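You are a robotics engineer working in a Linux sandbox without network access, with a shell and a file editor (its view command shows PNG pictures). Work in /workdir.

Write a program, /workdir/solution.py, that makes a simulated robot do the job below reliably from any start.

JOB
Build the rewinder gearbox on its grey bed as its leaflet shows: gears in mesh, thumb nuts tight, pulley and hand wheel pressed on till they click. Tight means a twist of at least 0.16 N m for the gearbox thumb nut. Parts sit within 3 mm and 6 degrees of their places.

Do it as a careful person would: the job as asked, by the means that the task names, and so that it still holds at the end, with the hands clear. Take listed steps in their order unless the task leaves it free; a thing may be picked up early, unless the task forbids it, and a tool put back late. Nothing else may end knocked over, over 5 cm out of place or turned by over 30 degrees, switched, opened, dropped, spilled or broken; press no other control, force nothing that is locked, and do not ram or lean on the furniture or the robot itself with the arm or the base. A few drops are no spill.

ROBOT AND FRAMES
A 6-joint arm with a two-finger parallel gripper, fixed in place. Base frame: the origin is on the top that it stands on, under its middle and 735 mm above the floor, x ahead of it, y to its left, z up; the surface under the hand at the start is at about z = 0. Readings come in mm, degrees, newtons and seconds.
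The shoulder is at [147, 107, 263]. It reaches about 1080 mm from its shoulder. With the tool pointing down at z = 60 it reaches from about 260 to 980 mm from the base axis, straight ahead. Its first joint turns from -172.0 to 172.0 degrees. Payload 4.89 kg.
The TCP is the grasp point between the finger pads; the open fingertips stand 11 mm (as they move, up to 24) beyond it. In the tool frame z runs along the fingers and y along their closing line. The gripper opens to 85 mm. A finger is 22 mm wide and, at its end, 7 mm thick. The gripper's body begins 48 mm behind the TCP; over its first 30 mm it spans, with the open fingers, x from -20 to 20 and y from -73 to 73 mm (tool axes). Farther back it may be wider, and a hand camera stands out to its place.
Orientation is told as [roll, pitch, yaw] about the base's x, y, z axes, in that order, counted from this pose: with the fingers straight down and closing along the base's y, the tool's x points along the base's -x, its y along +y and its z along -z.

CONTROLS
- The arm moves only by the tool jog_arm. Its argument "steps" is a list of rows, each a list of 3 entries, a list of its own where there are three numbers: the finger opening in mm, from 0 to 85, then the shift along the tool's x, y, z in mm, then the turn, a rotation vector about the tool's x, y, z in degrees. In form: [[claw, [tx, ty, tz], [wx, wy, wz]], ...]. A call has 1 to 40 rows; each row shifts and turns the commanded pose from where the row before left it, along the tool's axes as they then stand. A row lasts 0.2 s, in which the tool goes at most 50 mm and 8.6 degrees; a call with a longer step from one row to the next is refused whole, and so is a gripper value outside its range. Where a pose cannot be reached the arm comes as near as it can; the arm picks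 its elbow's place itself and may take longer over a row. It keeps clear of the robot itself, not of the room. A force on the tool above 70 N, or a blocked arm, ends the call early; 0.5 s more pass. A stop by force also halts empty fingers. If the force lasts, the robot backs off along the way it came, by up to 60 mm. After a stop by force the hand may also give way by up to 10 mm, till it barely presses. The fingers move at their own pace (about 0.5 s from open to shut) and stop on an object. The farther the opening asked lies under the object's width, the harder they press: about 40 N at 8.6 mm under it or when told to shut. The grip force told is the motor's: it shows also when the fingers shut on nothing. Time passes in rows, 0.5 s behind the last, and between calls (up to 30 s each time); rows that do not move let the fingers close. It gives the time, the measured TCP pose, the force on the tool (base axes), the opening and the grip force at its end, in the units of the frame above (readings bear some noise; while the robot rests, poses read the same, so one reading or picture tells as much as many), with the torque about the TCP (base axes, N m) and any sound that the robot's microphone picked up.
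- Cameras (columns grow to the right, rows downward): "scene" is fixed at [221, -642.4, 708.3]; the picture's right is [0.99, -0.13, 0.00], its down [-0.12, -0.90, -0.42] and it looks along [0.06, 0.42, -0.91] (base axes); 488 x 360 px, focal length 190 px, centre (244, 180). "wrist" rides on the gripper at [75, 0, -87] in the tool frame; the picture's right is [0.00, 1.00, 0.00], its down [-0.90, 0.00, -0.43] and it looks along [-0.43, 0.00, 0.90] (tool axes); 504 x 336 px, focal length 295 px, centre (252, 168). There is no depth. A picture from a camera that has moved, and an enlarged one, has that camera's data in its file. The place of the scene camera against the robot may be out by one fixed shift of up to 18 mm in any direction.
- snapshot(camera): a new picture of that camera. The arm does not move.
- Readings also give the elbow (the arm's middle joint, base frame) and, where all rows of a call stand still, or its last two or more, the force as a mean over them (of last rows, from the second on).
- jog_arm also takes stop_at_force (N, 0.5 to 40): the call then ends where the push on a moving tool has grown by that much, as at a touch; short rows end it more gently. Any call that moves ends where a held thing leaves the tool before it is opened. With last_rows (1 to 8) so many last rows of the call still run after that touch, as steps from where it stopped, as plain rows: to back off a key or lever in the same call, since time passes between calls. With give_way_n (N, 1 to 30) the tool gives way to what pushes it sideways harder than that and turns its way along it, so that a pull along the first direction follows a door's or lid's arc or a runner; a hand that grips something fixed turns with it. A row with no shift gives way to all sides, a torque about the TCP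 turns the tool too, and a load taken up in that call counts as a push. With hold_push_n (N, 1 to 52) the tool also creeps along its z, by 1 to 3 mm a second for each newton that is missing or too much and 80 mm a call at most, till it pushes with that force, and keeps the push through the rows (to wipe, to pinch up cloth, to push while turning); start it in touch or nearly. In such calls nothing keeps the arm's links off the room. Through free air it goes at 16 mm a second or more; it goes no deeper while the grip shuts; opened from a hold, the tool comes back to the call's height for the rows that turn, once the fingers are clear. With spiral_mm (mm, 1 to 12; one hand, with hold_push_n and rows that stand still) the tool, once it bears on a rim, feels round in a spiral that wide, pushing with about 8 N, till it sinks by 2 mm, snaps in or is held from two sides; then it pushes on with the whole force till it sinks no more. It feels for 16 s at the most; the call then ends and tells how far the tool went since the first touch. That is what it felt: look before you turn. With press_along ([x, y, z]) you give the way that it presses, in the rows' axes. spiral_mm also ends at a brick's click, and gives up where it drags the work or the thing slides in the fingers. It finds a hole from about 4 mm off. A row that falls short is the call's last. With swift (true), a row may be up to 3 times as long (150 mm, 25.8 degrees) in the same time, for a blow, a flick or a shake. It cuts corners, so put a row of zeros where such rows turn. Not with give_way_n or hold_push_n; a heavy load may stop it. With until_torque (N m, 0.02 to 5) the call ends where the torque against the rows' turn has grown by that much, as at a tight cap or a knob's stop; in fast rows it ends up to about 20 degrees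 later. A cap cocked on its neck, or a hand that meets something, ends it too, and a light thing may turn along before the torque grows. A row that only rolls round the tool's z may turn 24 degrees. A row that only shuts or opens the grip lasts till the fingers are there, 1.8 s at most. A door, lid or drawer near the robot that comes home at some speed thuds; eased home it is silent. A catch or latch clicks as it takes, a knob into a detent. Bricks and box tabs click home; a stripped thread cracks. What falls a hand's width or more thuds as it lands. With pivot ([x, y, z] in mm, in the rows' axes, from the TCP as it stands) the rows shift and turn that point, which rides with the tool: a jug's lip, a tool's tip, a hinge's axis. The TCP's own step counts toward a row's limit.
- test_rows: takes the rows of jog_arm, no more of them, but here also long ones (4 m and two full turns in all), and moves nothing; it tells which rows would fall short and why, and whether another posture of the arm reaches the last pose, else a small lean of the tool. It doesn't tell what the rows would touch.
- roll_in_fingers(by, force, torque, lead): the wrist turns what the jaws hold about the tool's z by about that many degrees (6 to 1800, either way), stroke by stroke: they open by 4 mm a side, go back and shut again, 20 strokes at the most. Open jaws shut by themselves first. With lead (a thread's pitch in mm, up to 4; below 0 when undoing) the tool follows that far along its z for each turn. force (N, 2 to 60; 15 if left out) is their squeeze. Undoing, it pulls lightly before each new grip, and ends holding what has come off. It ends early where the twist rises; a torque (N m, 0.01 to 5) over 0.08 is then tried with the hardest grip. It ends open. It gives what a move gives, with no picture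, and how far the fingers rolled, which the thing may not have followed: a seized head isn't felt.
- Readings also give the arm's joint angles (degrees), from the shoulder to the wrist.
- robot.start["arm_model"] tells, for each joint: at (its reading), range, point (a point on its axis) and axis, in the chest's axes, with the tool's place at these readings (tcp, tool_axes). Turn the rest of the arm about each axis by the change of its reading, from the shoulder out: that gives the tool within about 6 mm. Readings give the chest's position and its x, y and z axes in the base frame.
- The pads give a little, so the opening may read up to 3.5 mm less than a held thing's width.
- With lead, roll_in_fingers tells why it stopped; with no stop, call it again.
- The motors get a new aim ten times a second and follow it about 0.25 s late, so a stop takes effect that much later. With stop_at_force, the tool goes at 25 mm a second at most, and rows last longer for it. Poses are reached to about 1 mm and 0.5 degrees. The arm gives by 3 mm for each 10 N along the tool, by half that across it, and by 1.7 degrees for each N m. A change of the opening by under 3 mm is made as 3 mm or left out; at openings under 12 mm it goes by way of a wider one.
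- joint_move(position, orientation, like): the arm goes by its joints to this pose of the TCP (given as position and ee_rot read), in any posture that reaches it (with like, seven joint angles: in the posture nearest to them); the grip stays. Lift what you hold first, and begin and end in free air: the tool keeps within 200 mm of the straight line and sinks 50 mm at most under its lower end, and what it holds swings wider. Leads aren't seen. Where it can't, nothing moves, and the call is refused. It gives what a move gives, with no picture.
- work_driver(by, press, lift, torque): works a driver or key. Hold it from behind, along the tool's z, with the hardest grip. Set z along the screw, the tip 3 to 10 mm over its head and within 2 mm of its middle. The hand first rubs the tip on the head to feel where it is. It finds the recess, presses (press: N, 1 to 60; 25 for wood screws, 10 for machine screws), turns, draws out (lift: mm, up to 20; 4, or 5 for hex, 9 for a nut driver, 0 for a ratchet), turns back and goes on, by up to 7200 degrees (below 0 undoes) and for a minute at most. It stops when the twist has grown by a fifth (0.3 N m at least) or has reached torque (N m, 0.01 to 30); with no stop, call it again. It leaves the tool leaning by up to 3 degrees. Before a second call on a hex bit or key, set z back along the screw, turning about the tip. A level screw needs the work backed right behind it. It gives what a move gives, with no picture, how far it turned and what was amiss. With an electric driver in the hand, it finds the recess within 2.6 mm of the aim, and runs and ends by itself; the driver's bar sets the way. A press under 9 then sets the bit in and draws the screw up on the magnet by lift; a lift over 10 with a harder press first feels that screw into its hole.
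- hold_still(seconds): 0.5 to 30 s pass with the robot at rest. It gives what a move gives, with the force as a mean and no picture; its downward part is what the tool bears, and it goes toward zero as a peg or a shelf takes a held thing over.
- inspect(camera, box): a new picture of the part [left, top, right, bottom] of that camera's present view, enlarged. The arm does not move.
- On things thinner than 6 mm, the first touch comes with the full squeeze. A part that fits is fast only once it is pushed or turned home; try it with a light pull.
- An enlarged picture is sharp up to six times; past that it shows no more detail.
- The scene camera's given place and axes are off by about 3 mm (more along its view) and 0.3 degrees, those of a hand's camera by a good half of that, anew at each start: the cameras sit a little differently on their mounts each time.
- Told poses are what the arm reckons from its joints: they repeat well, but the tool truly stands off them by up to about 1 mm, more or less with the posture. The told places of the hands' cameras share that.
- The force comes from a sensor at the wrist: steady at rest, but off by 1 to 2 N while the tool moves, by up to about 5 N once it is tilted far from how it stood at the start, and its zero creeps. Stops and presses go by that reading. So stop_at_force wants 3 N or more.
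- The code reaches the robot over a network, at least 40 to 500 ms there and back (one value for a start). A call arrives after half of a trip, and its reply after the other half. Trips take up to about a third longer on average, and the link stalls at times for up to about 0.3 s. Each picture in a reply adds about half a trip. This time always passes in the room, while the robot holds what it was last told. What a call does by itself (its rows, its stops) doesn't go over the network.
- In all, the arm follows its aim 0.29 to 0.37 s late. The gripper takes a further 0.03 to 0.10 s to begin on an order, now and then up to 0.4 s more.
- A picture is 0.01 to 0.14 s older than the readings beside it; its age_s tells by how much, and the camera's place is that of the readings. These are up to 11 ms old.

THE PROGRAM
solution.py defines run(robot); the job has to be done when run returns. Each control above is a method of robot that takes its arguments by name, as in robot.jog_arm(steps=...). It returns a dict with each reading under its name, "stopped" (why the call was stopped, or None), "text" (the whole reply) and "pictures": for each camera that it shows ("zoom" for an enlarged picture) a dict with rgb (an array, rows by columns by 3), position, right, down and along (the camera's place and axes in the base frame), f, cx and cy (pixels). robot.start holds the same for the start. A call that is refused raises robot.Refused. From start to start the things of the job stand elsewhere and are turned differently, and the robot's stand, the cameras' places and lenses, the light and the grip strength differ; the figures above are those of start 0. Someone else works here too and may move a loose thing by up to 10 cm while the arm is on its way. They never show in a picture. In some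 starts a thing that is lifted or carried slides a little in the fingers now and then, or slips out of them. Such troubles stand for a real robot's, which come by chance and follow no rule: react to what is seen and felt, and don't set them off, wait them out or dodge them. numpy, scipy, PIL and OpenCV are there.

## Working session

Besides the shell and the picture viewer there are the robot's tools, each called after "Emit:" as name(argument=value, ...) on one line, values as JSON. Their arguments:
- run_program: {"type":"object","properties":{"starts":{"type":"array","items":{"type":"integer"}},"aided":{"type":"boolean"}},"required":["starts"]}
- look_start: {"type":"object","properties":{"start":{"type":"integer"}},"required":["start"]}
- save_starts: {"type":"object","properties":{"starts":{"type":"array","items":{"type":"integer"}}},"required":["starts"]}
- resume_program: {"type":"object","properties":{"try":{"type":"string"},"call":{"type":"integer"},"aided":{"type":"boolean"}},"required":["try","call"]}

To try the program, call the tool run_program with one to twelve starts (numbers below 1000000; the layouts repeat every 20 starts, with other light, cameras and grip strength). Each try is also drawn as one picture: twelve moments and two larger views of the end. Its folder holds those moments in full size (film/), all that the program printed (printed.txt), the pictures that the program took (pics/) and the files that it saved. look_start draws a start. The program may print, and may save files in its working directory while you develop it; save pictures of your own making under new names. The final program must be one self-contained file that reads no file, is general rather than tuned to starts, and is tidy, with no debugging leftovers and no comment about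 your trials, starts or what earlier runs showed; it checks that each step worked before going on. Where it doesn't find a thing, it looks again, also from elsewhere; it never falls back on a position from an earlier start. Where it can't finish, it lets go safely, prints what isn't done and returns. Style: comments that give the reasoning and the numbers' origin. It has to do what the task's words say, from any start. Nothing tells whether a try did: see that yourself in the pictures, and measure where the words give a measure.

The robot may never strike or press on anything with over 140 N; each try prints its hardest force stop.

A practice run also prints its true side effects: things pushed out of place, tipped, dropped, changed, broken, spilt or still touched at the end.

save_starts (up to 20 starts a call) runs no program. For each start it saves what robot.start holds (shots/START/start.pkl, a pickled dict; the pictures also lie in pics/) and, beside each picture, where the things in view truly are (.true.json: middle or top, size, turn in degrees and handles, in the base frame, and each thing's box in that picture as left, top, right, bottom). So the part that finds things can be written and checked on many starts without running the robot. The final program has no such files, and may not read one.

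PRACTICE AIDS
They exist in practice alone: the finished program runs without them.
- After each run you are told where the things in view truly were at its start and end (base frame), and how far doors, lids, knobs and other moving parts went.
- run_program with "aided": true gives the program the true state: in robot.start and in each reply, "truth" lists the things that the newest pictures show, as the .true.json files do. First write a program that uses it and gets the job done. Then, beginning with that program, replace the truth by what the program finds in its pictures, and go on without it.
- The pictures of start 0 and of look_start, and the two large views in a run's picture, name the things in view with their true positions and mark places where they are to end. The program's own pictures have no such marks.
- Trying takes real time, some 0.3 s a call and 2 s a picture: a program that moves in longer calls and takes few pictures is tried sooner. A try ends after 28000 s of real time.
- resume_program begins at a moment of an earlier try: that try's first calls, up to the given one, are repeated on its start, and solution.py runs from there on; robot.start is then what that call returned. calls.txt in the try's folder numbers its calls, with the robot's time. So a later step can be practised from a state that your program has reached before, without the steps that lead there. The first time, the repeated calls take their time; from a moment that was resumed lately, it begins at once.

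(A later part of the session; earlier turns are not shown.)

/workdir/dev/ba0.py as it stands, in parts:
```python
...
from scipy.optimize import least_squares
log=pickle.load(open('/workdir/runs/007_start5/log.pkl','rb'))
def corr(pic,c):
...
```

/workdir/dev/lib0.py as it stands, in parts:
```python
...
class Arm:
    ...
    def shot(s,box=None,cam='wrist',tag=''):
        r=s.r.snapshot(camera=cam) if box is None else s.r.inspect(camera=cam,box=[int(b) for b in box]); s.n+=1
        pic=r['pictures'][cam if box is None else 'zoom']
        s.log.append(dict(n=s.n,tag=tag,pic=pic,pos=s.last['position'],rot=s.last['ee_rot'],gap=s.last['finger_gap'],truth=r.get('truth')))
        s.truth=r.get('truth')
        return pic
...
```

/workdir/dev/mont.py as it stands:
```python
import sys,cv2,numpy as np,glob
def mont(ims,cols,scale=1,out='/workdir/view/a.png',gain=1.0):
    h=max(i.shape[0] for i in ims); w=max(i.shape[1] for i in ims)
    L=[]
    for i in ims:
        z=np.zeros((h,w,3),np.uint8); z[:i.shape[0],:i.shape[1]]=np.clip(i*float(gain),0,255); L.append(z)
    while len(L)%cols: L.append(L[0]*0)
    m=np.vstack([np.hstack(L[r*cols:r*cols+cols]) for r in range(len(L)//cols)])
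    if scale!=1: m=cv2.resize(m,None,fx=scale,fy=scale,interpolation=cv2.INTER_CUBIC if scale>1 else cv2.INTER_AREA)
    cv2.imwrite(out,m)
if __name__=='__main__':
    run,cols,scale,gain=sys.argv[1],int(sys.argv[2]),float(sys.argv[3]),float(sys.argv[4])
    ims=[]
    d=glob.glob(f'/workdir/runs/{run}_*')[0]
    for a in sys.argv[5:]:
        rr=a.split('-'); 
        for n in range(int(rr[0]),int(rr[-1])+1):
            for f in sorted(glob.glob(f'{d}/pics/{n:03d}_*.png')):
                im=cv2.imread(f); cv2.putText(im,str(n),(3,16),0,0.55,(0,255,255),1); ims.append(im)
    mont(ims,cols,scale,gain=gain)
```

View /workdir/view/a.png

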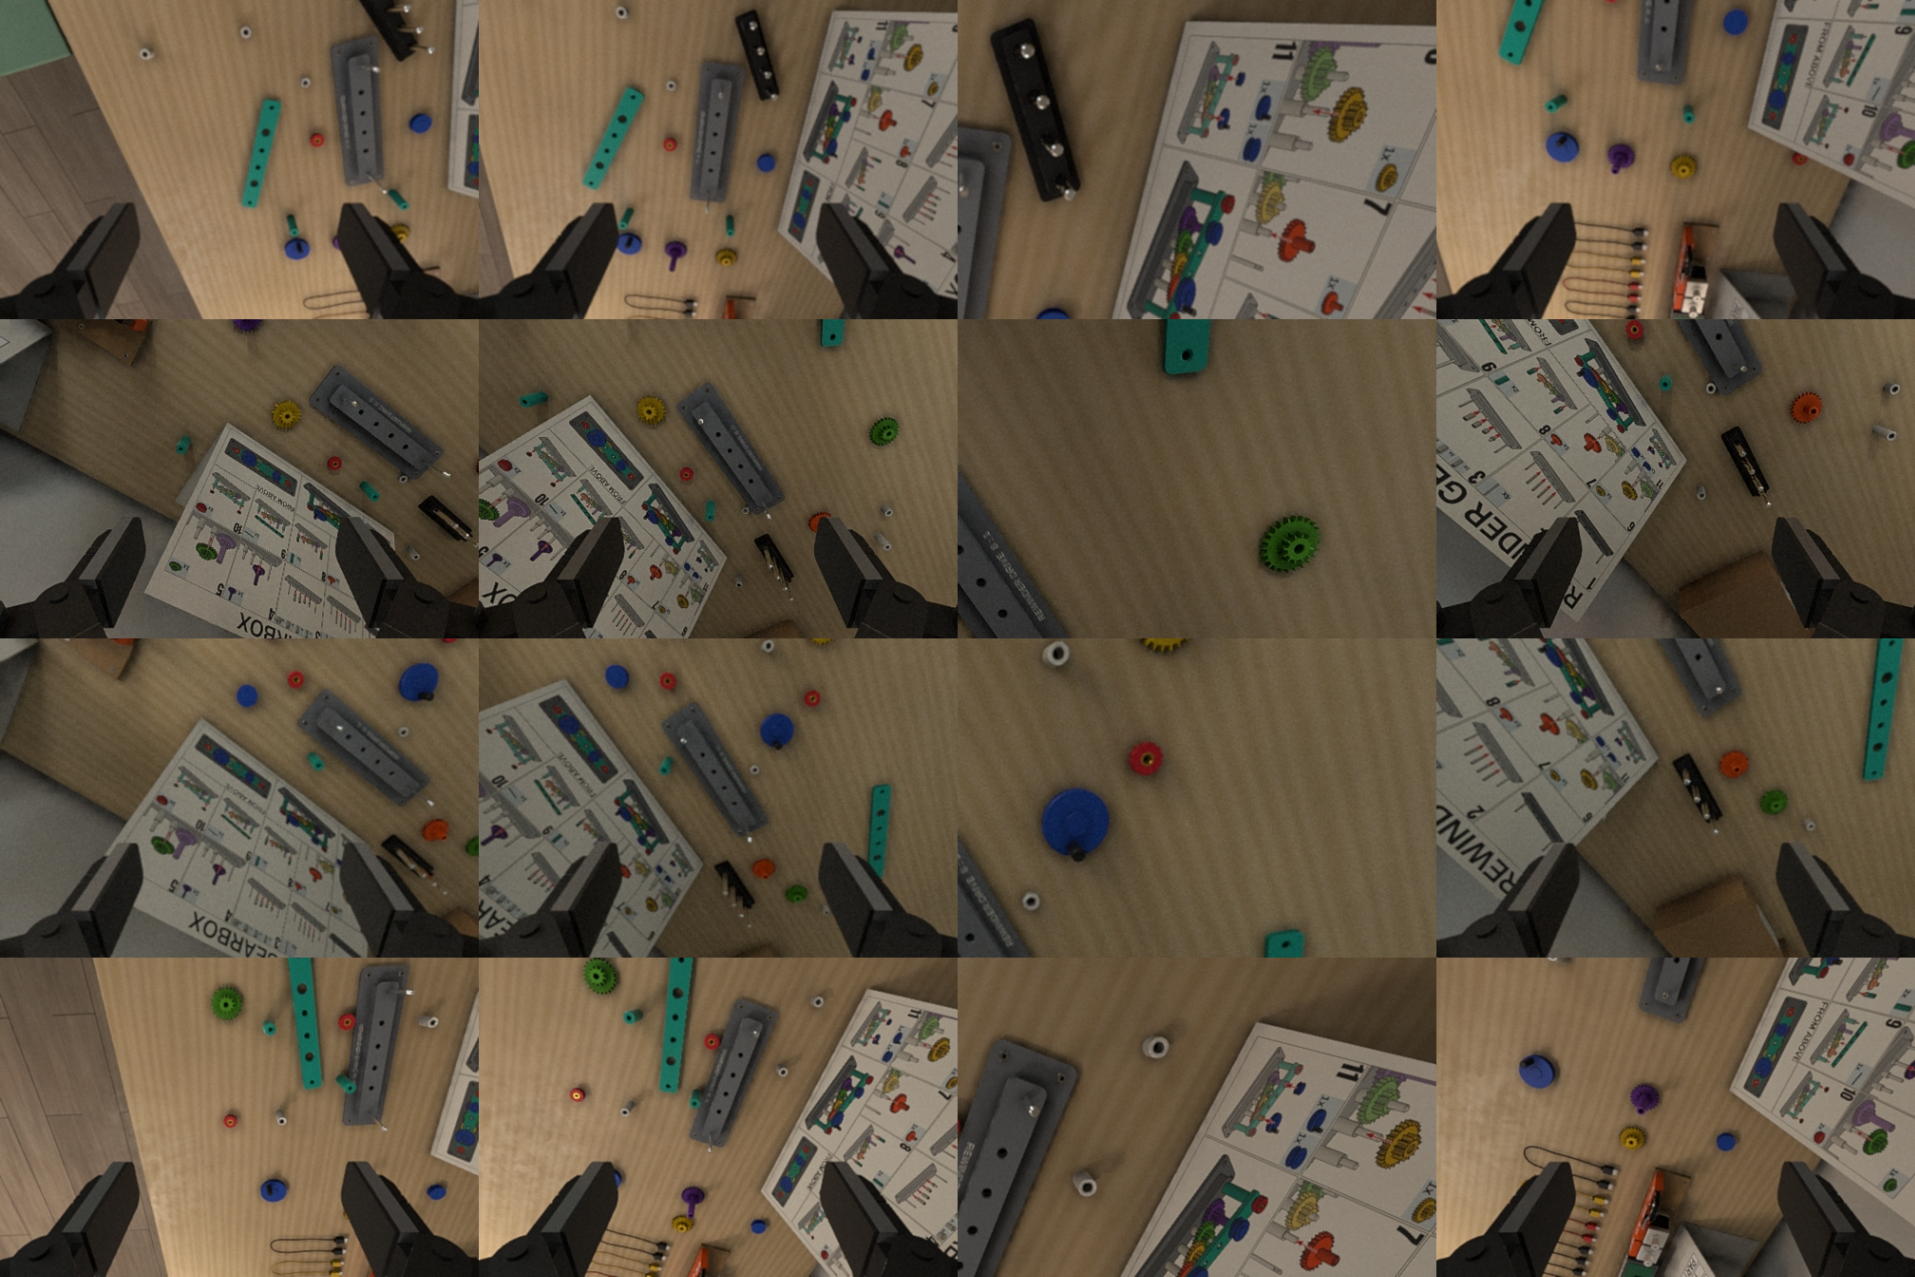

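```bash
mkdir -p /workdir/src; cd /workdir/src; cat > a_base.py <<'EOF'
import math

import cv2
import numpy as np
from scipy.optimize import least_squares
from scipy.spatial.transform import Rotation

# ---------------------------------------------------------------- geometry

UP = np.array([0.0, 0.0, 1.0])
DOWN = np.diag([-1.0, 1.0, -1.0])       # the tool's axes at roll = pitch = yaw = 0


def turn(vector):
    """Rotation matrix of a rotation vector in degrees."""
    return Rotation.from_rotvec(np.asarray(vector, float), degrees=True).as_matrix()


def turn_of(matrix):
    return Rotation.from_matrix(matrix).as_rotvec(degrees=True)


def about_z(angle):
    c, s = math.cos(math.radians(angle)), math.sin(math.radians(angle))
    return np.array([[c, -s, 0.0], [s, c, 0.0], [0.0, 0.0, 1.0]])


def about_y(angle):
    c, s = math.cos(math.radians(angle)), math.sin(math.radians(angle))
    return np.array([[c, 0.0, s], [0.0, 1.0, 0.0], [-s, 0.0, c]])


def tool_axes(yaw, lean=0.0):
    """Fingers down, closing level; a positive lean raises the camera's side."""
    return about_z(yaw) @ about_y(lean) @ DOWN


def heading(vector):
    return math.degrees(math.atan2(vector[1], vector[0]))


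def along(angle):
    return about_z(angle)[:, 0]


def wrap(angle, period=360.0):
    return (angle + period / 2) % period - period / 2


def unit(vector):
    return vector / np.linalg.norm(vector, axis=-1, keepdims=True)


def apart(a, b):
    """Level distance of two points."""
    return math.hypot(a[0] - b[0], a[1] - b[1])


def at_height(point, z):
    return np.array([point[0], point[1], z], float)


class Pose:
    """A place and axes (columns) in an outer frame."""

    def __init__(self, p, R=None):
        self.p = np.array(p, float)
        self.R = np.eye(3) if R is None else np.array(R, float)

    def __matmul__(self, inner):
        return Pose(self.p + self.R @ inner.p, self.R @ inner.R)

    def inverse(self):
        return Pose(-self.R.T @ self.p, self.R.T)

    def out(self, points):
        return np.asarray(points, float) @ self.R.T + self.p

    def into(self, points):
        return (np.asarray(points, float) - self.p) @ self.R

    def shifted(self, shift):
        return Pose(self.p + shift, self.R)

    def raised(self, dz):
        return Pose(self.p + UP * dz, self.R)


class Trouble(Exception):
    """A step did not work; the text says what was seen or felt."""


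# ---------------------------------------------------------------- the arm

# Link lengths as robot.start["arm_model"] gives them.
SHOULDER = np.array([60.0, 0.0, 263.0])     # where the first two joint axes cross
UPPER_ARM, FOREARM = 425.0, 392.2
WRIST_ASIDE, WRIST_LINK, WRIST_TO_TCP = 134.0, 100.0, 242.0
ROLL_LIMIT = 170.0                          # the last joint ends at 175 degrees
INNER_REACH = 285.0                         # nearer than this the wrist meets the robot's column


class Posture:
    """The arm's elbow-up posture for a tool pose."""

    def __init__(self, pose):
        z = pose.R[:, 2]
        self.wrist = pose.p - WRIST_TO_TCP * z
        w = self.wrist - SHOULDER
        self.radius = max(math.hypot(w[0], w[1]), WRIST_ASIDE + 1)
        self.swing = heading(w) - math.degrees(math.asin(WRIST_ASIDE / self.radius))
        ahead, left = along(self.swing), along(self.swing + 90)
        self.forearm_end = self.wrist - WRIST_LINK * unit(np.cross(z, left)) - WRIST_ASIDE * left
        a, b = (self.forearm_end - SHOULDER) @ ahead, self.forearm_end[2] - SHOULDER[2]
        self.stretch = math.hypot(a, b)
        fold = (UPPER_ARM ** 2 + self.stretch ** 2 - FOREARM ** 2) / (2 * UPPER_ARM * self.stretch)
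        rise = math.atan2(b, a) + math.acos(min(1.0, max(-1.0, fold)))
        self.elbow = SHOULDER + UPPER_ARM * (math.cos(rise) * ahead + math.sin(rise) * UP)
        y0 = unit(left - (left @ z) * z)
        y = pose.R[:, 1]
        self.roll = math.degrees(math.atan2(np.cross(y0, y) @ z, y0 @ y))

    def reachable(self, spare=0.0):
        # 8 mm short of the straight arm the elbow still bends by 16 degrees and steers well.
        return (self.stretch < UPPER_ARM + FOREARM - 8 - spare and self.radius > INNER_REACH + spare
                and abs(self.roll) < ROLL_LIMIT - spare / 2)


def between(a, b, arc=False):
    """Poses from a to b, one row apart. The last joint is never led through its end stop;
    with arc the way goes round the robot's column instead of straight."""
    whole = turn_of(b.R @ a.R.T)
    pa, pb = Posture(a), Posture(b)
    spin = (pb.swing - pa.swing) - (pb.roll - pa.roll)
    if np.linalg.norm(whole) < 30 and abs(spin) < 90:
        spin = 0.0
    rest = turn_of(about_z(-spin) @ b.R @ a.R.T)
    count = max(1, math.ceil(np.linalg.norm(b.p - a.p) / (32 if arc else 45)),
                math.ceil((abs(spin) + np.linalg.norm(rest)) / 8.0))
    poses = []
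    for t in np.arange(1, count + 1) / count:
        p = a.p + t * (b.p - a.p)
        if arc:
            ra, rb = apart(a.p, SHOULDER), apart(b.p, SHOULDER)
            ha, hb = heading(a.p - SHOULDER), heading(b.p - SHOULDER)
            p = at_height(SHOULDER + along(ha + t * (hb - ha)) * (ra + t * (rb - ra)), p[2])
        poses.append(Pose(p, about_z(t * spin) @ turn(t * rest) @ a.R))
    return poses


class Arm:
    """Turns poses into rows of jog_arm and keeps the newest readings."""

    def __init__(self, robot):
        self.robot = robot
        self.claw = 85.0
        self.take(robot.start)

    def take(self, reply):
        self.reply = reply
        R = Rotation.from_euler("xyz", reply["ee_rot"], degrees=True).as_matrix() @ DOWN
        self.pose = Pose(reply["position"], R)
        self.force = np.array(reply["contact_force"], float)
        self.gap = reply["finger_gap"]
        return reply

    def rows(self, poses):
        rows, before = [], self.pose
        for pose in poses:
            step = before.inverse() @ pose
            rows.append([float(self.claw), step.p.tolist(), turn_of(step.R).tolist()])
            before = pose
        return rows

    def still(self, count):
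        return [[float(self.claw), [0.0, 0.0, 0.0], [0.0, 0.0, 0.0]] for _ in range(count)]

    def jog(self, rows, **options):
        """Runs the rows, 40 a call; returns why it stopped early, or None."""
        for first in range(0, len(rows), 40):
            reply = self.take(self.robot.jog_arm(steps=rows[first:first + 40], **options))
            if reply["stopped"]:
                return reply["stopped"]
        return None

    def follow(self, poses, rest=0, **options):
        return self.jog(self.rows(poses) + self.still(rest), **options)

    def allows(self, poses):
        """Whether the robot's own check for reach and self-collision passes these poses."""
        picks = poses[::-1][::len(poses) // 40 + 1][::-1]
        return "would fall short" not in self.robot.test_rows(steps=self.rows(picks))

    def settle(self, pose, within=0.15):
        """Takes out what is left of the servo's error; the readings are steady to 0.1 mm."""
        for _ in range(3):
            left = self.pose.inverse() @ pose
            if np.linalg.norm(left.p) < within and np.linalg.norm(turn_of(left.R)) < within:
                return
            self.follow(between(self.pose, pose), rest=1)

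    def set_claw(self, opening):
        self.claw = opening
        self.jog(self.still(2))
EOF
cat > b_pics.py <<'EOF'


# ---------------------------------------------------------------- pictures

# The hand camera as the robot's description gives it: right, down and along in the tool's axes.
MOUNT = Pose([75.0, 0.0, -87.0], np.array([[0.0, 1.0, 0.0], [-0.9027, 0.0, -0.4302], [-0.4302, 0.0, 0.9027]]).T)
MOUNT.R = Rotation.from_matrix(MOUNT.R).as_matrix()
WIDTH, HEIGHT = 504, 336


def tip_reach(gap):
    """How far the fingertips stand beyond the TCP. Each finger swings on a 57.5 mm link,
    which gives the described 11 mm when open and 24 mm when shut."""
    return math.sqrt(57.5 ** 2 - (gap / 2 - 5.7) ** 2) - 33.0


class View:
    """A picture of the hand camera and the pose of the tool that it was taken from."""

    def __init__(self, eye, picture, tool, gap):
        self.eye, self.tool, self.gap = eye, tool, gap
        self.f, self.centre = picture["f"], np.array([picture["cx"], picture["cy"]], float)
        self.rgb = np.asarray(picture["rgb"], np.float32) if "rgb" in picture else None
        self.slopes = {}

    @property
    def camera(self):
        return self.tool @ self.eye.mount

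    def project(self, points, camera=None):
        q = (camera or self.camera).into(points)
        return self.centre + self.f * q[..., :2] / np.maximum(q[..., 2:], 1e-3)

    def rays(self, pixels):
        q = (np.asarray(pixels, float) - self.centre) / self.f
        return np.concatenate([q, np.ones_like(q[..., :1])], -1) @ self.camera.R.T

    def on_level(self, pixels, z):
        rays, origin = self.rays(pixels), self.camera.p
        return origin + rays * (z - origin[2]) / np.minimum(rays[..., 2:], -1e-3)

    def scale(self, point):
        """Pixels a millimetre at that point."""
        return self.f / max(self.camera.into(point)[2], 1.0)

    def behind_fingers(self, points):
        """Whether the line of sight to each point passes through a finger or its links."""
        origin, q = self.eye.mount.p, self.tool.into(points)
        tip, hidden = tip_reach(self.gap), np.zeros(q.shape[:-1], bool)
        for x in (19.0, 11.5, 6.0, 0.0, -6.0, -11.5):
            t = (x - origin[0]) / np.minimum(q[..., 0] - origin[0], -1e-3)
            y = np.abs(origin[1] + t * (q[..., 1] - origin[1])) - self.gap / 2
            back = tip - (origin[2] + t * (q[..., 2] - origin[2]))
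            hidden |= (t < 1) & (back > (-1 if x < 12 else 36)) & (y > -0.6) & (y < 10 + 0.6 * back)
        return hidden

    def shows(self, points, border=3):
        pixels = self.project(points)
        inside = (pixels > border).all(-1) & (pixels < [WIDTH - border, HEIGHT - border]).all(-1)
        return inside & ~self.behind_fingers(points)

    def slope(self, blur):
        """Structure tensor of the colour picture, in units of its own grain."""
        if blur not in self.slopes:
            smooth = cv2.GaussianBlur(self.rgb, (0, 0), blur)
            gx, gy = (cv2.Sobel(smooth, cv2.CV_32F, i, 1 - i) for i in (1, 0))
            tensor = np.dstack([(gx * gx).sum(2), (gx * gy).sum(2), (gy * gy).sum(2)])
            self.slopes[blur] = tensor / max(np.percentile(tensor[..., 0] + tensor[..., 2], 45), 1.0)
        return self.slopes[blur]

    def edge_strength(self, pixels, normals, blur):
        t = sample(self.slope(blur), pixels)
        nx, ny = normals[..., 0], normals[..., 1]
        return np.sqrt(np.maximum(t[..., 0] * nx * nx + 2 * t[..., 1] * nx * ny + t[..., 2] * ny * ny, 0))


def sample(image, pixels):
    """Bilinear look-up on a 2-D array of pixel places; a pixel's middle is at +0.5."""
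    q = np.clip(pixels - 0.5, -9, 9999).astype(np.float32)
    return cv2.remap(image, q[..., 0], q[..., 1], cv2.INTER_LINEAR)


class Eye:
    """The hand camera, with its mount as calibrated at this start."""

    def __init__(self, arm):
        self.arm = arm
        self.mount = MOUNT
        self.lens = {key: arm.robot.start["pictures"]["wrist"][key] for key in ("f", "cx", "cy")}
        self.wood = None            # the bench's chroma, which takes out the camera's colour cast

    def blind(self, tool, gap=85.0):
        """The geometry of a picture from that pose, without taking it."""
        return View(self, self.lens, tool, gap)

    def view(self, picture):
        # The picture's axes are told more finely than ee_rot, so the tool's axes come from them.
        axes = np.stack([picture["right"], picture["down"], picture["along"]], 1)
        R = Rotation.from_matrix(axes).as_matrix() @ MOUNT.R.T
        return View(self, picture, Pose(self.arm.pose.p, R), self.arm.gap)

    def wide(self):
        return self.view(self.arm.robot.snapshot(camera="wrist")["pictures"]["wrist"])

    def close(self, points, margin):
        """An enlarged picture of these points, with a margin in mm; six times at the most."""
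        blind = self.blind(self.arm.pose)
        points = np.atleast_2d(points)
        pixels, pad = blind.project(points), margin * blind.scale(points.mean(0))
        low, high = pixels.min(0) - pad, pixels.max(0) + pad
        high_px = 2 * int(min(max((high[1] - low[1]) / 2, (high[0] - low[0]) / 3, 28), HEIGHT / 2))
        size = np.array([high_px * 3 // 2, high_px])
        corner = np.clip((low + high - size) / 2, 0, [WIDTH, HEIGHT] - size).astype(int)
        reply = self.arm.robot.inspect(camera="wrist", box=[int(k) for k in (*corner, *(corner + size))])
        return self.view(reply["pictures"]["zoom"])


def level_grid(frame, half_u, half_v, step):
    """Points of a level raster round a frame's origin; rows run along its y, columns along its x."""
    u, v = np.meshgrid(np.arange(-half_u, half_u + 1e-6, step), np.arange(-half_v, half_v + 1e-6, step))
    return frame.out(np.dstack([u, v, np.zeros_like(u)]))


def chroma(rgb):
    """Log red/green, log blue/green and log brightness; the first two hardly change with shade."""
    logs = np.log(rgb + 4.0)
    return np.stack([logs[..., 0] - logs[..., 1], logs[..., 2] - logs[..., 1], np.log(rgb.max(-1) + 4.0)], -1)


def wood_chroma(view):
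    """The commonest warm colour of a picture of the bench."""
    c = chroma(cv2.GaussianBlur(view.rgb, (0, 0), 1.5)).reshape(-1, 3)
    warm = c[(c[:, 0] - c[:, 1] > 0.25) & (c[:, 2] > math.log(45))]
    if len(warm) < 2000:
        return None
    middle = np.median(warm[:, :2], 0)
    for _ in range(5):
        near = warm[np.abs(warm[:, :2] - middle).max(1) < 0.08]
        middle = near[:, :2].mean(0) if len(near) else middle
    return middle


def against_wood(view, wood, blur=0.8):
    """Chroma and brightness of each pixel, counted from those of the bench."""
    c = chroma(cv2.GaussianBlur(view.rgb, (0, 0), blur))
    c[..., :2] -= wood
    bench = (np.abs(c[..., :2]).max(2) < 0.1).astype(np.float32)
    overall = np.median(c[..., 2][bench > 0]) if bench.sum() > 200 else np.median(c[..., 2])
    small = [cv2.resize(k, None, fx=0.125, fy=0.125, interpolation=cv2.INTER_AREA) for k in (bench * c[..., 2], bench)]
    total, weight = (cv2.GaussianBlur(k, (0, 0), 4) for k in small)
    c[..., 2] -= cv2.resize((total + 0.01 * overall) / (weight + 0.01), (WIDTH, HEIGHT))
    return c
EOF
cd ../dev; cat > dl.py <<'EOF'
import glob,pickle,sys,numpy as np,cv2
from mont import mont
np.set_printoptions(precision=2,suppress=True,linewidth=170)
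src=''.join(open(f).read() for f in sorted(glob.glob('/workdir/src/[a-y]_*.py')))
exec(compile(src,'src','exec'),globals())
class FEye(Eye):
    def __init__(s): s.mount=MOUNT; s.lens=dict(f=294.8,cx=252.,cy=168.); s.wood=None
def mkview(eye,l):
    p=l['pic']; R=Rotation.from_matrix(np.stack([p['right'],p['down'],p['along']],1)).as_matrix()@MOUNT.R.T
    return View(eye,p,Pose(l['pos'],R),l['gap'])
def load(r): return pickle.load(open(f'/workdir/runs/{r}/log.pkl','rb'))
def bgr(v,g=1.0): return np.clip(v.rgb[...,::-1]*g,0,255).astype(np.uint8).copy()
EOF
python3 - <<'EOF'
from dl import *
ims=[]
for s in (0,9,15,19):
    L=load(f'008_start{s}'); e=FEye()
    for l in L[1:]:
        if l['tag']=='over': print(s,wood_chroma(mkview(e,l)),end=' ')
    print()
    v=mkview(e,L[2]); c=against_wood(v,wood_chroma(v))
    g=level_grid(Pose([0,0,0]),1,1,1)
    px=np.dstack(np.meshgrid(np.arange(504)+.5,np.arange(336)+.5)); h=v.behind_fingers(v.on_level(px,0))
    im=bgr(v,1.4); im[h,2]=150
    ims+=[im]+[np.repeat(np.clip(128+c[...,i:i+1]*128,0,255),3,2).astype(np.uint8) for i in range(3)]
    print(Posture(v.tool).swing,Posture(v.tool).roll,Posture(v.tool).elbow)
mont(ims,4,0.9)
EOF
```

```text
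0 [ 0.19 -0.29] 0 [ 0.19 -0.29] 0 [ 0.19 -0.3 ] 0 [ 0.2 -0.3] 
-53.98064205009305 -15.731484631932105 [ 44.23  21.7  687.15]
9 [ 0.16 -0.32] 9 [ 0.16 -0.31] 9 [ 0.16 -0.32] 9 [ 0.16 -0.32] 
-50.27769476236324 -16.201241749977864 [ 41.31  22.5  686.99]
15 [ 0.16 -0.32] 15 [ 0.15 -0.32] 15 [ 0.15 -0.32] 15 [ 0.15 -0.33] 
-47.525127401172526 -16.300683144763376 [ 40.73  21.05 687.04]
19 [ 0.19 -0.31] 19 [ 0.19 -0.31] 19 [ 0.2  -0.32] 19 [ 0.2  -0.31] 
3.1135278590110786 -16.440508626411315 [ 30.98  -1.58 687.01]
```

View /workdir/view/a.png

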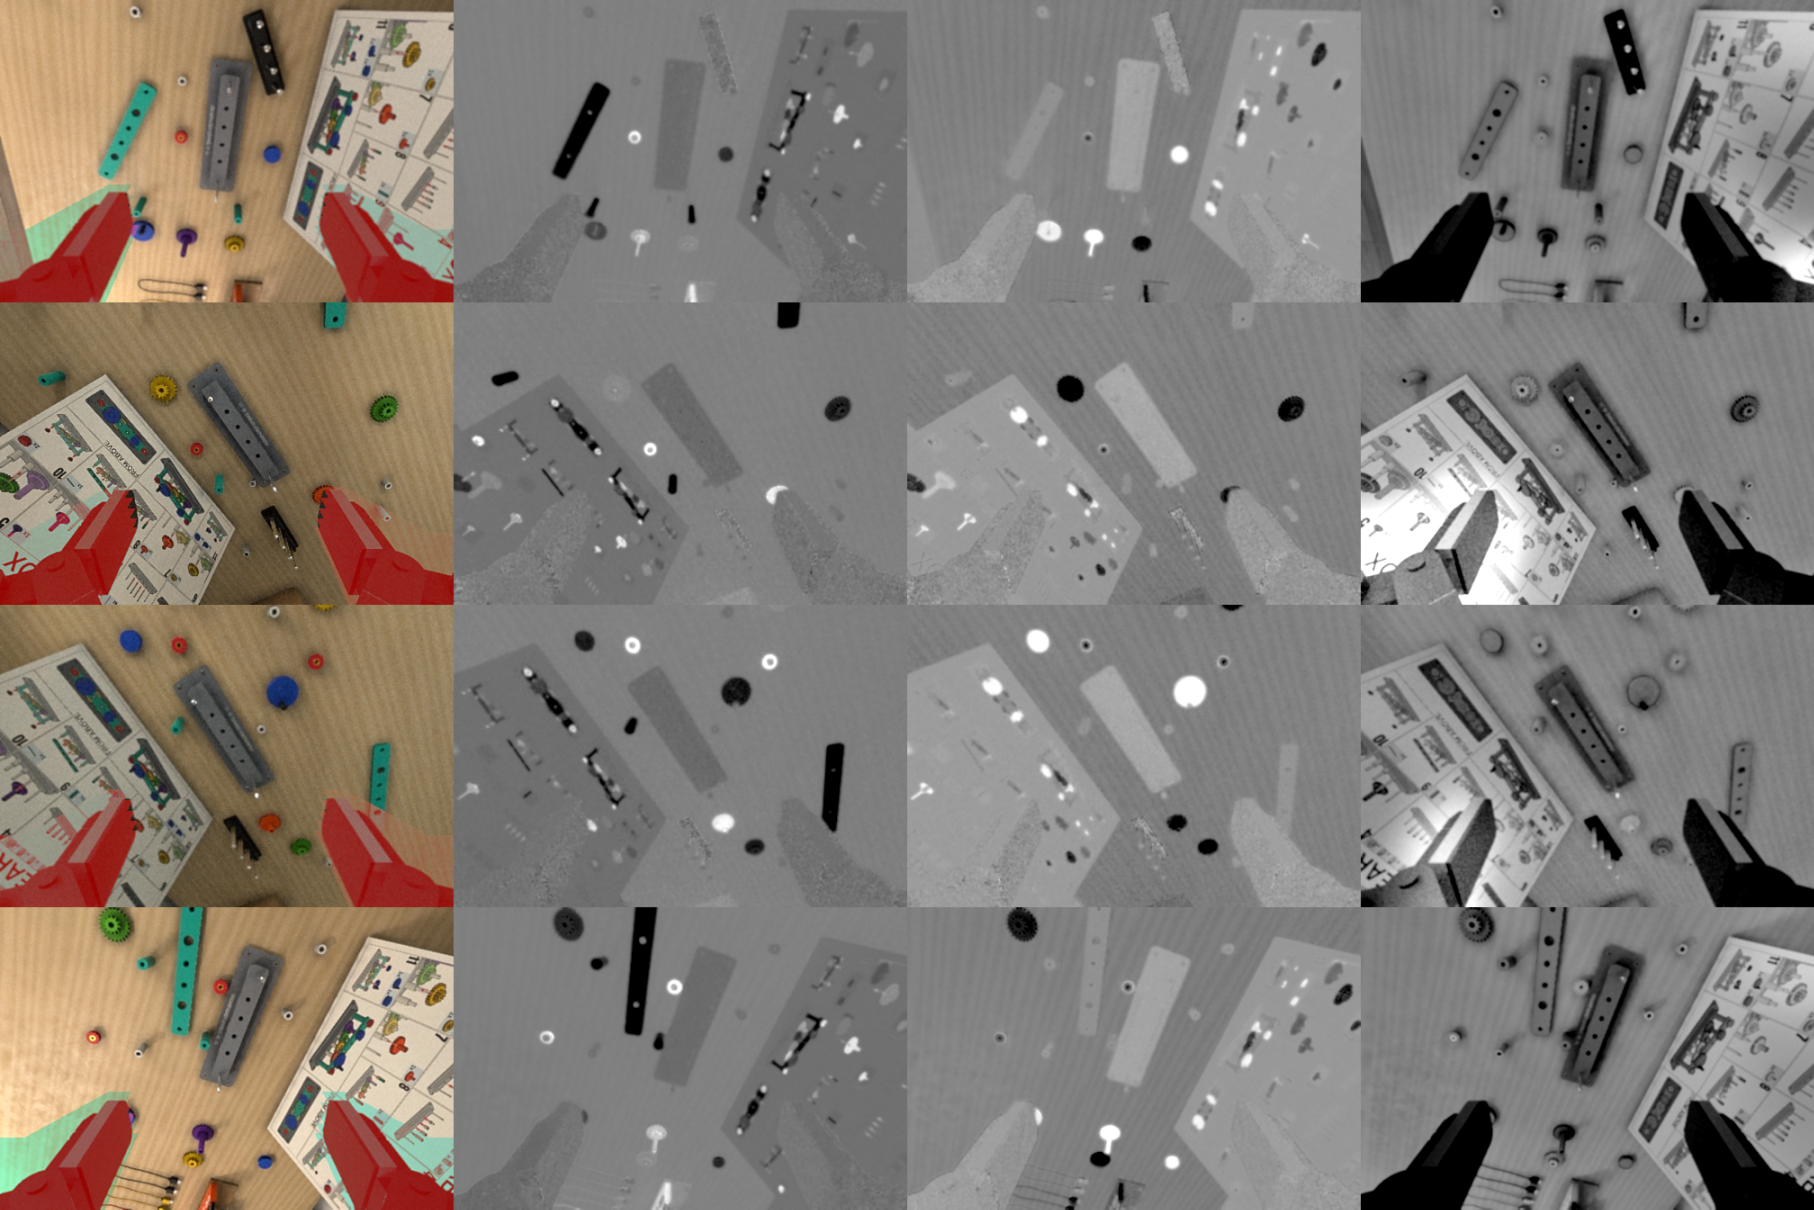

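```bash
cd /workdir/src; python3 - <<'EOF'
s=open('b_pics.py').read()
s=s.replace("for x in (19.0, 11.5, 6.0, 0.0, -6.0, -11.5):","for x in (19.0, 11.5, 8.0, 4.0, 0.0, -4.0, -8.0, -11.5):")
s=s.replace("""    bench = (np.abs(c[..., :2]).max(2) < 0.1).astype(np.float32)
""","""    bench = ((np.abs(c[..., :2]).max(2) < 0.08) & (c[..., 2] > np.percentile(c[..., 2], 75) - 0.7)).astype(np.float32)
""")
open('b_pics.py','w').write(s)
EOF
cat > c_fit.py <<'EOF'


# ---------------------------------------------------------------- fitting edges

ALL, NEAR, FAR = 0, 1, -1       # which half of a ring can be seen, as from the camera


class Outline:
    """The edges of a thing in its own frame: rings about its z (radius, height, half, and
    optionally x, y), round walls (radius, from, to) and straight lines (start, end)."""

    def __init__(self, rings=(), walls=(), lines=()):
        self.rings, self.walls, self.lines = rings, walls, lines

    def edges(self, pose, view):
        """Points on the edges that the view shows, with their directions."""
        eye = pose.into(view.camera.p)
        points, ways = [], []
        for radius, z, half, *middle in self.rings:
            a = np.linspace(0, 2 * math.pi, int(np.clip(8 * radius, 32, 90)), endpoint=False)
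            out = np.stack([np.cos(a), np.sin(a), 0 * a], 1)
            ring = radius * out + [*(middle or (0, 0)), z]
            facing = (out * unit(eye - ring)).sum(1)
            seen = np.ones(len(a), bool) if half == ALL else facing > 0.04 if half == NEAR else facing < -0.02
            points.append(ring[seen])
            ways.append(np.cross(UP, out)[seen])
        lines = [(np.array(a, float), np.array(b, float)) for a, b in self.lines]
        for radius, low, high in self.walls:
            off = math.hypot(eye[0], eye[1])
            if off > 2 * radius:
                for side in (-1, 1):
                    rim = radius * along(heading(eye) + side * math.degrees(math.acos(radius / off)))
                    lines.append((rim + UP * low, rim + UP * high))
        for a, b in lines:
            count = int(np.clip(np.linalg.norm(b - a) / 1.5, 3, 40))
            points.append(np.linspace(a, b, count))
            ways.append(np.tile(unit(b - a), (count, 1)))
        points, ways = pose.out(np.concatenate(points)), np.concatenate(ways) @ pose.R.T
        seen = view.shows(points)
        points, ways = points[seen], ways[seen]
        pixels = view.project(points)
        run = unit(view.project(points + 0.01 * ways) - pixels + 1e-12)
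        return points, pixels, run[:, ::-1] * [1, -1]


def edge_score(view, pixels, normals, blur):
    """0 to 1 for each point: how clearly an edge runs there in the expected direction."""
    s = view.edge_strength(pixels, normals, blur) - 1.5 * view.edge_strength(pixels, normals[..., ::-1] * [1, -1], blur)
    s = np.maximum(s, 0)
    return s / (s + 3)


def slide(view, outline, pose, span, ways=np.eye(3)[:2]):
    """Shifts the outline along two directions, by up to span mm, to where it meets most edges."""
    score = 0.0
    for last in (False, True):
        points, pixels, normals = outline.edges(pose, view)
        if len(points) < 12:
            return pose, 0.0
        scale = view.scale(points.mean(0))
        step = 0.8 / scale if last else max(span / 18, 1.0 / scale)
        ticks = np.arange(-math.ceil(span / step), math.ceil(span / step) + 1) * step
        shifts = np.stack(np.meshgrid(ticks, ticks), -1).reshape(-1, 2)
        rate = np.stack([view.project(points + way) - pixels for way in ways])
        blur = 1.0 if last else min(3.0, max(1.0, round(0.6 * step * scale)))
        scores = edge_score(view, pixels + np.tensordot(shifts, rate, 1), normals, blur).mean(1)
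        pose, score, span = pose.shifted(shifts[scores.argmax()] @ ways), scores.max(), 1.5 * step
    return pose, score


def refine(views, outline, pose, freedom, reaches=(4, 3, 2, 2)):
    """Least-squares fit of the outline to the nearest edges, within reaches (pixels).
    freedom lists (shift, turn) pairs in the base frame, each as large as is thought likely.
    Returns the pose and the share of the outline that lies on an edge."""
    shifts, turns = (np.array([k[i] for k in freedom], float) for i in (0, 1))
    start, amount, share = pose, np.zeros(len(freedom)), 0.0
    for reach in reaches:
        rates, offsets, weights = [], [], []
        for view in views:
            points, pixels, normals = outline.edges(pose, view)
            if len(points) < 6:
                continue
            ticks = np.arange(-reach - 0.25, reach + 0.3, 0.25)
            s = view.edge_strength(pixels[:, None] + normals[:, None] * ticks[:, None], normals[:, None], 1.0)
            crest = (s[:, 1:-1] >= s[:, :-2]) & (s[:, 1:-1] > s[:, 2:])
            merit = np.where(crest, s[:, 1:-1] * np.exp(-(ticks[1:-1] / reach) ** 2), 0)
            strength = merit.max(1)
            offsets.append(ticks[1:-1][merit.argmax(1)])
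            weights.append(np.where(strength > 2.2, strength / (strength + 4), 0))
            moved = [points + 0.01 * (shift + np.cross(np.radians(spin), points - pose.p)) for shift, spin in zip(shifts, turns)]
            rates.append(np.stack([((view.project(m) - pixels) * normals).sum(1) / 0.01 for m in moved], 1))
        if not rates:
            return start, 0.0
        rate, offset, weight = np.concatenate(rates), np.concatenate(offsets), np.concatenate(weights)
        change = np.zeros(len(freedom))
        for tolerance in (reach, reach / 2, 0.7, 0.7):
            # Neighbouring points share their errors, so each counts as 2 px uncertain.
            w = weight / (1 + ((offset - rate @ change) / tolerance) ** 2) / 2.0 ** 2
            change = np.linalg.solve(rate.T @ (rate * w[:, None]) + np.eye(len(amount)), rate.T @ (w * offset) - amount)
        amount += change
        pose = Pose(start.p + amount @ shifts, turn(amount @ turns) @ start.R)
        share = np.mean((weight > 0) & (np.abs(offset - rate @ change) < 1.2))
    return pose, share


NONE = np.zeros(3)
ON_BENCH = [([5, 0, 0], NONE), ([0, 5, 0], NONE)]
YAW_FREE = [(NONE, [0, 0, 3])]
HEIGHT_FREE = [([0, 0, 2], NONE)]


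# ---------------------------------------------------------------- the bed

# Measured from pictures. The bed's frame: x along the holes from the purple gear's place to the
# orange one's, y toward the leaflet, z from the bench.
BED_TOP = 20.0
HOLES = (-54.0, -18.0, 18.0, 54.0)
STUDS = (-100.0, 100.0)
STUD_TOP = 90.0
HOLE = Outline(rings=[(5.0, BED_TOP, ALL), (4.2, BED_TOP - 0.8, FAR)])
BED_HOLES = Outline(rings=[(*ring, u, 0.0) for u in HOLES for ring in HOLE.rings])


def bar_kernel(angle, step, parts):
    """A raster pattern of rectangles (half length, half width, weight), turned by the angle."""
    size = math.hypot(*np.max(parts, 0)[:2]) // step * step
    q = np.abs(level_grid(Pose(NONE), size, size, step) @ about_z(angle))
    kernel = np.zeros(q.shape[:2], np.float32)
    for half_u, half_v, weight in parts:
        kernel[(q[..., 0] <= half_u) & (q[..., 1] <= half_v)] = weight
    for sign in (1, -1):
        kernel[kernel * sign > 0] /= max(np.abs(kernel[kernel * sign > 0]).sum(), 1e-9)
    return kernel


def best_bar(mask, grid, step, parts):
    """Where and at what angle a pattern of rectangles matches a mask best: (score, pose)."""
    best = (-1.0, None)
    for angle in range(0, 180, 4):
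        match = cv2.filter2D(mask, -1, bar_kernel(angle, step, parts), borderType=cv2.BORDER_CONSTANT)
        at = np.unravel_index(match.argmax(), match.shape)
        if match[at] > best[0]:
            best = (float(match[at]), Pose(grid[at], about_z(angle)))
    return best


def hole_contrast(view, bed, span, twist):
    """Shifts and turns the bed till four dark spots lie at its holes: (contrast, pose)."""
    light = np.log(cv2.GaussianBlur(view.rgb.mean(2), (0, 0), max(0.6, 1.2 * view.scale(bed.p))) + 4)
    ticks = np.linspace(-span, span, 25)
    shifts = np.stack([*np.meshgrid(ticks, ticks), np.zeros((25, 25))], -1).reshape(-1, 1, 3)
    spots = np.array([[u + du, dv, BED_TOP] for u in HOLES for du, dv in ((0, 0), (-10, 0), (10, 0), (0, -10), (0, 10))])
    best = (-1.0, bed)
    for angle in np.linspace(-twist, twist, 9):
        pose = Pose(bed.p, about_z(angle) @ bed.R)
        value = sample(light, view.project(pose.out(spots) + shifts)).reshape(-1, 4, 5)
        contrast = value[..., 1:].min(2) - value[..., 0]
        contrast = (contrast.min(1) + contrast.mean(1)) / 2
        if contrast.max() > best[0]:
            best = (float(contrast.max()), pose.shifted(shifts[contrast.argmax(), 0]))
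    return best


def spot_bed(view, wood):
    """The bed in an overview: a dark grey 256 x 68 mm bar with four holes. None if it isn't there."""
    c = against_wood(view, wood)
    grey = (np.abs(c[..., 0] + 0.24) < 0.16) & (np.abs(c[..., 1] - 0.38) < 0.2) & (c[..., 2] < -0.1) & (c[..., 2] > -1.5)
    grid = level_grid(Pose([560, 0, 8]), 480, 720, 4)
    mask = sample(grey.astype(np.float32), view.project(grid)) * view.shows(grid)
    score, bed = best_bar(mask.astype(np.float32), grid, 4, [(150, 56, -1), (134, 40, 0), (126, 32, 1)])
    if score < 0.5:
        return None
    contrast, bed = hole_contrast(view, Pose(at_height(bed.p, 0), bed.R), 14, 5)
    return bed if contrast > 0.2 else None


def label_side(view, bed):
    """Above 0 if the bed's white lettering lies toward its -y, as it has to."""
    ink = []
    for side in (-1, 1):
        grid = level_grid(bed @ Pose([0, 26 * side, 6]), 45, 5, 0.5)
        strip = sample(view.rgb.mean(2), view.project(grid))
        ink.append(np.diff(cv2.GaussianBlur(strip, (0, 0), 1), axis=1).std() / strip.mean())
    return ink[0] - ink[1]


def calibrate(eye, views, bed):
    """Finds the camera's true mount and the bed's place together, from the holes as seen with the
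    hand turned several ways. Returns the bed and the error that is left, in mm."""
    sights = []
    for view in views:
        rough, _ = slide(view, BED_HOLES, hole_contrast(view, bed, 9, 2)[1], 1.5)
        rough, _ = refine([view], BED_HOLES, rough, ON_BENCH + YAW_FREE)
        for u in HOLES:
            hole, share = refine([view], HOLE, rough @ Pose([u, 0, 0]), ON_BENCH, (2, 2))
            if share > 0.4:
                sights.append((view, u, view.project(hole.raised(BED_TOP).p)))
    if len({view for view, _, _ in sights}) < 4:
        return bed, math.inf

    def apply(x):
        eye.mount = MOUNT @ Pose(x[:3], turn(x[3:6]))
        return Pose(bed.p + [x[6], x[7], 0], about_z(x[8]) @ bed.R)

    def errors(x):
        pose = apply(x)
        misses = [(view.on_level(pixel, BED_TOP) - pose.out([u, 0, 0]))[:2] for view, u, pixel in sights]
        # A sighting is good to 0.1 mm; the mount is off by some 2 mm and 0.2 degrees.
        return np.concatenate([np.ravel(misses) / 0.1, x[:3] / 2.0, x[3:6] / 0.2])

    result = least_squares(errors, np.zeros(9), loss="soft_l1", diff_step=None)
    return apply(result.x), 0.1 * float(np.sqrt(np.mean(result.fun[:-6] ** 2)))
EOF
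cd ../dev; python3 - <<'EOF'
from dl import *
import time
for s in (0,9,15,19):
    L=load(f'008_start{s}'); e=FEye()
    for l in L[1:]:
        if l['tag']=='over':
            v=mkview(e,l); t=time.time(); b=spot_bed(v,wood_chroma(v))
            print(s,None if b is None else (b.p,heading(b.R[:,0]),hole_contrast(v,b,2,1)[0],label_side(v,b)),round(time.time()-t,2))
L=load('007_start5'); e=FEye()
V=[mkview(e,l) for l in L if l['tag']=='holes']
t=time.time(); bed,err=calibrate(e,V,Pose([560,-338,0],about_z(-44))); print(bed.p,heading(bed.R[:,0]),err,e.mount.p,turn_of(MOUNT.R.T@e.mount.R),time.time()-t)
print([label_side(v,bed) for v in V])
# stud tops and bed outline
ims=[]
for l in L:
    if l['tag']=='stud' or l is L[4] or l is L[8] or l is L[2]:
        v=mkview(e,l); im=cv2.resize(bgr(v,1.5),None,fx=2,fy=2,interpolation=cv2.INTER_CUBIC)
        o=Outline(rings=[(2,90,ALL,u,0) for u in STUDS]+[(3,20,ALL,u,0) for u in STUDS]+BED_HOLES.rings,lines=[([a*i,b*j,z],[a*k,b*m,z]) for a,b,z in((128,34,6),(112,16,20)) for i,j,k,m in((1,1,1,-1),(1,-1,-1,-1),(-1,-1,-1,1),(-1,1,1,1))])
        for q in o.edges(bed,v)[1]: cv2.circle(im,(int(q[0]*2),int(q[1]*2)),1,(0,255,255),-1)
        ims.append(im)
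mont(ims[1:],2,0.9)
EOF
```

```text
0 (array([ 524.67, -374.33,    0.  ]), 134.75000000000003, 1.0695806741714478, np.float32(-0.005408808)) 0.25
0 (array([ 523.5 , -374.33,    0.  ]), 134.75000000000003, 1.040406584739685, np.float32(-0.0043619443)) 0.24
0 (array([ 521.17, -374.33,    0.  ]), 134.75000000000003, 1.1836951971054077, np.float32(-0.0020120763)) 0.23
0 None 0.22
9 (array([ 565.17, -304.  ,    0.  ]), 0.0, 1.9330872297286987, np.float32(-0.009635547)) 0.24
9 (array([ 565.17, -304.  ,    0.  ]), 0.0, 1.6253697872161865, np.float32(-0.014683481)) 0.25
9 (array([ 564. , -303.5,    0. ]), 0.0, 1.7981209754943848, np.float32(-0.02082546)) 0.24
9 None 0.22
15 (array([ 567.5, -304. ,    0. ]), 0.0, 0.8709361553192139, np.float32(-0.003416339)) 0.25
15 (array([ 567.5 , -305.17,    0.  ]), 1.25, 0.9564052224159241, np.float32(-0.005582733)) 0.25
15 (array([ 566.33, -306.33,    0.  ]), 0.0, 1.1401411294937134, np.float32(-0.008904145)) 0.27
15 None 0.24
19 (array([585.17, 208.  ,   0.  ]), 0.0, 1.5732847452163696, np.float32(0.013635632)) 0.27
19 (array([585.17, 206.33,   0.  ]), 0.0, 1.752319097518921, np.float32(0.009696299)) 0.26
19 (array([587.5, 204. ,   0. ]), 0.0, 1.9404296875, np.float32(0.0049762055)) 0.24
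19 None 0.22
[ 558.23 -339.45    0.  ] -44.88382479895997 0.2157126561875145 [ 75.56  -2.5  -85.95] [ 0.18 -0.08  0.07] 0.27003908157348633
[np.float32(0.060248233), np.float32(0.061187584), np.float32(0.08901128), np.float32(0.08483057), np.float32(0.06516867), np.float32(0.0973994)]
```

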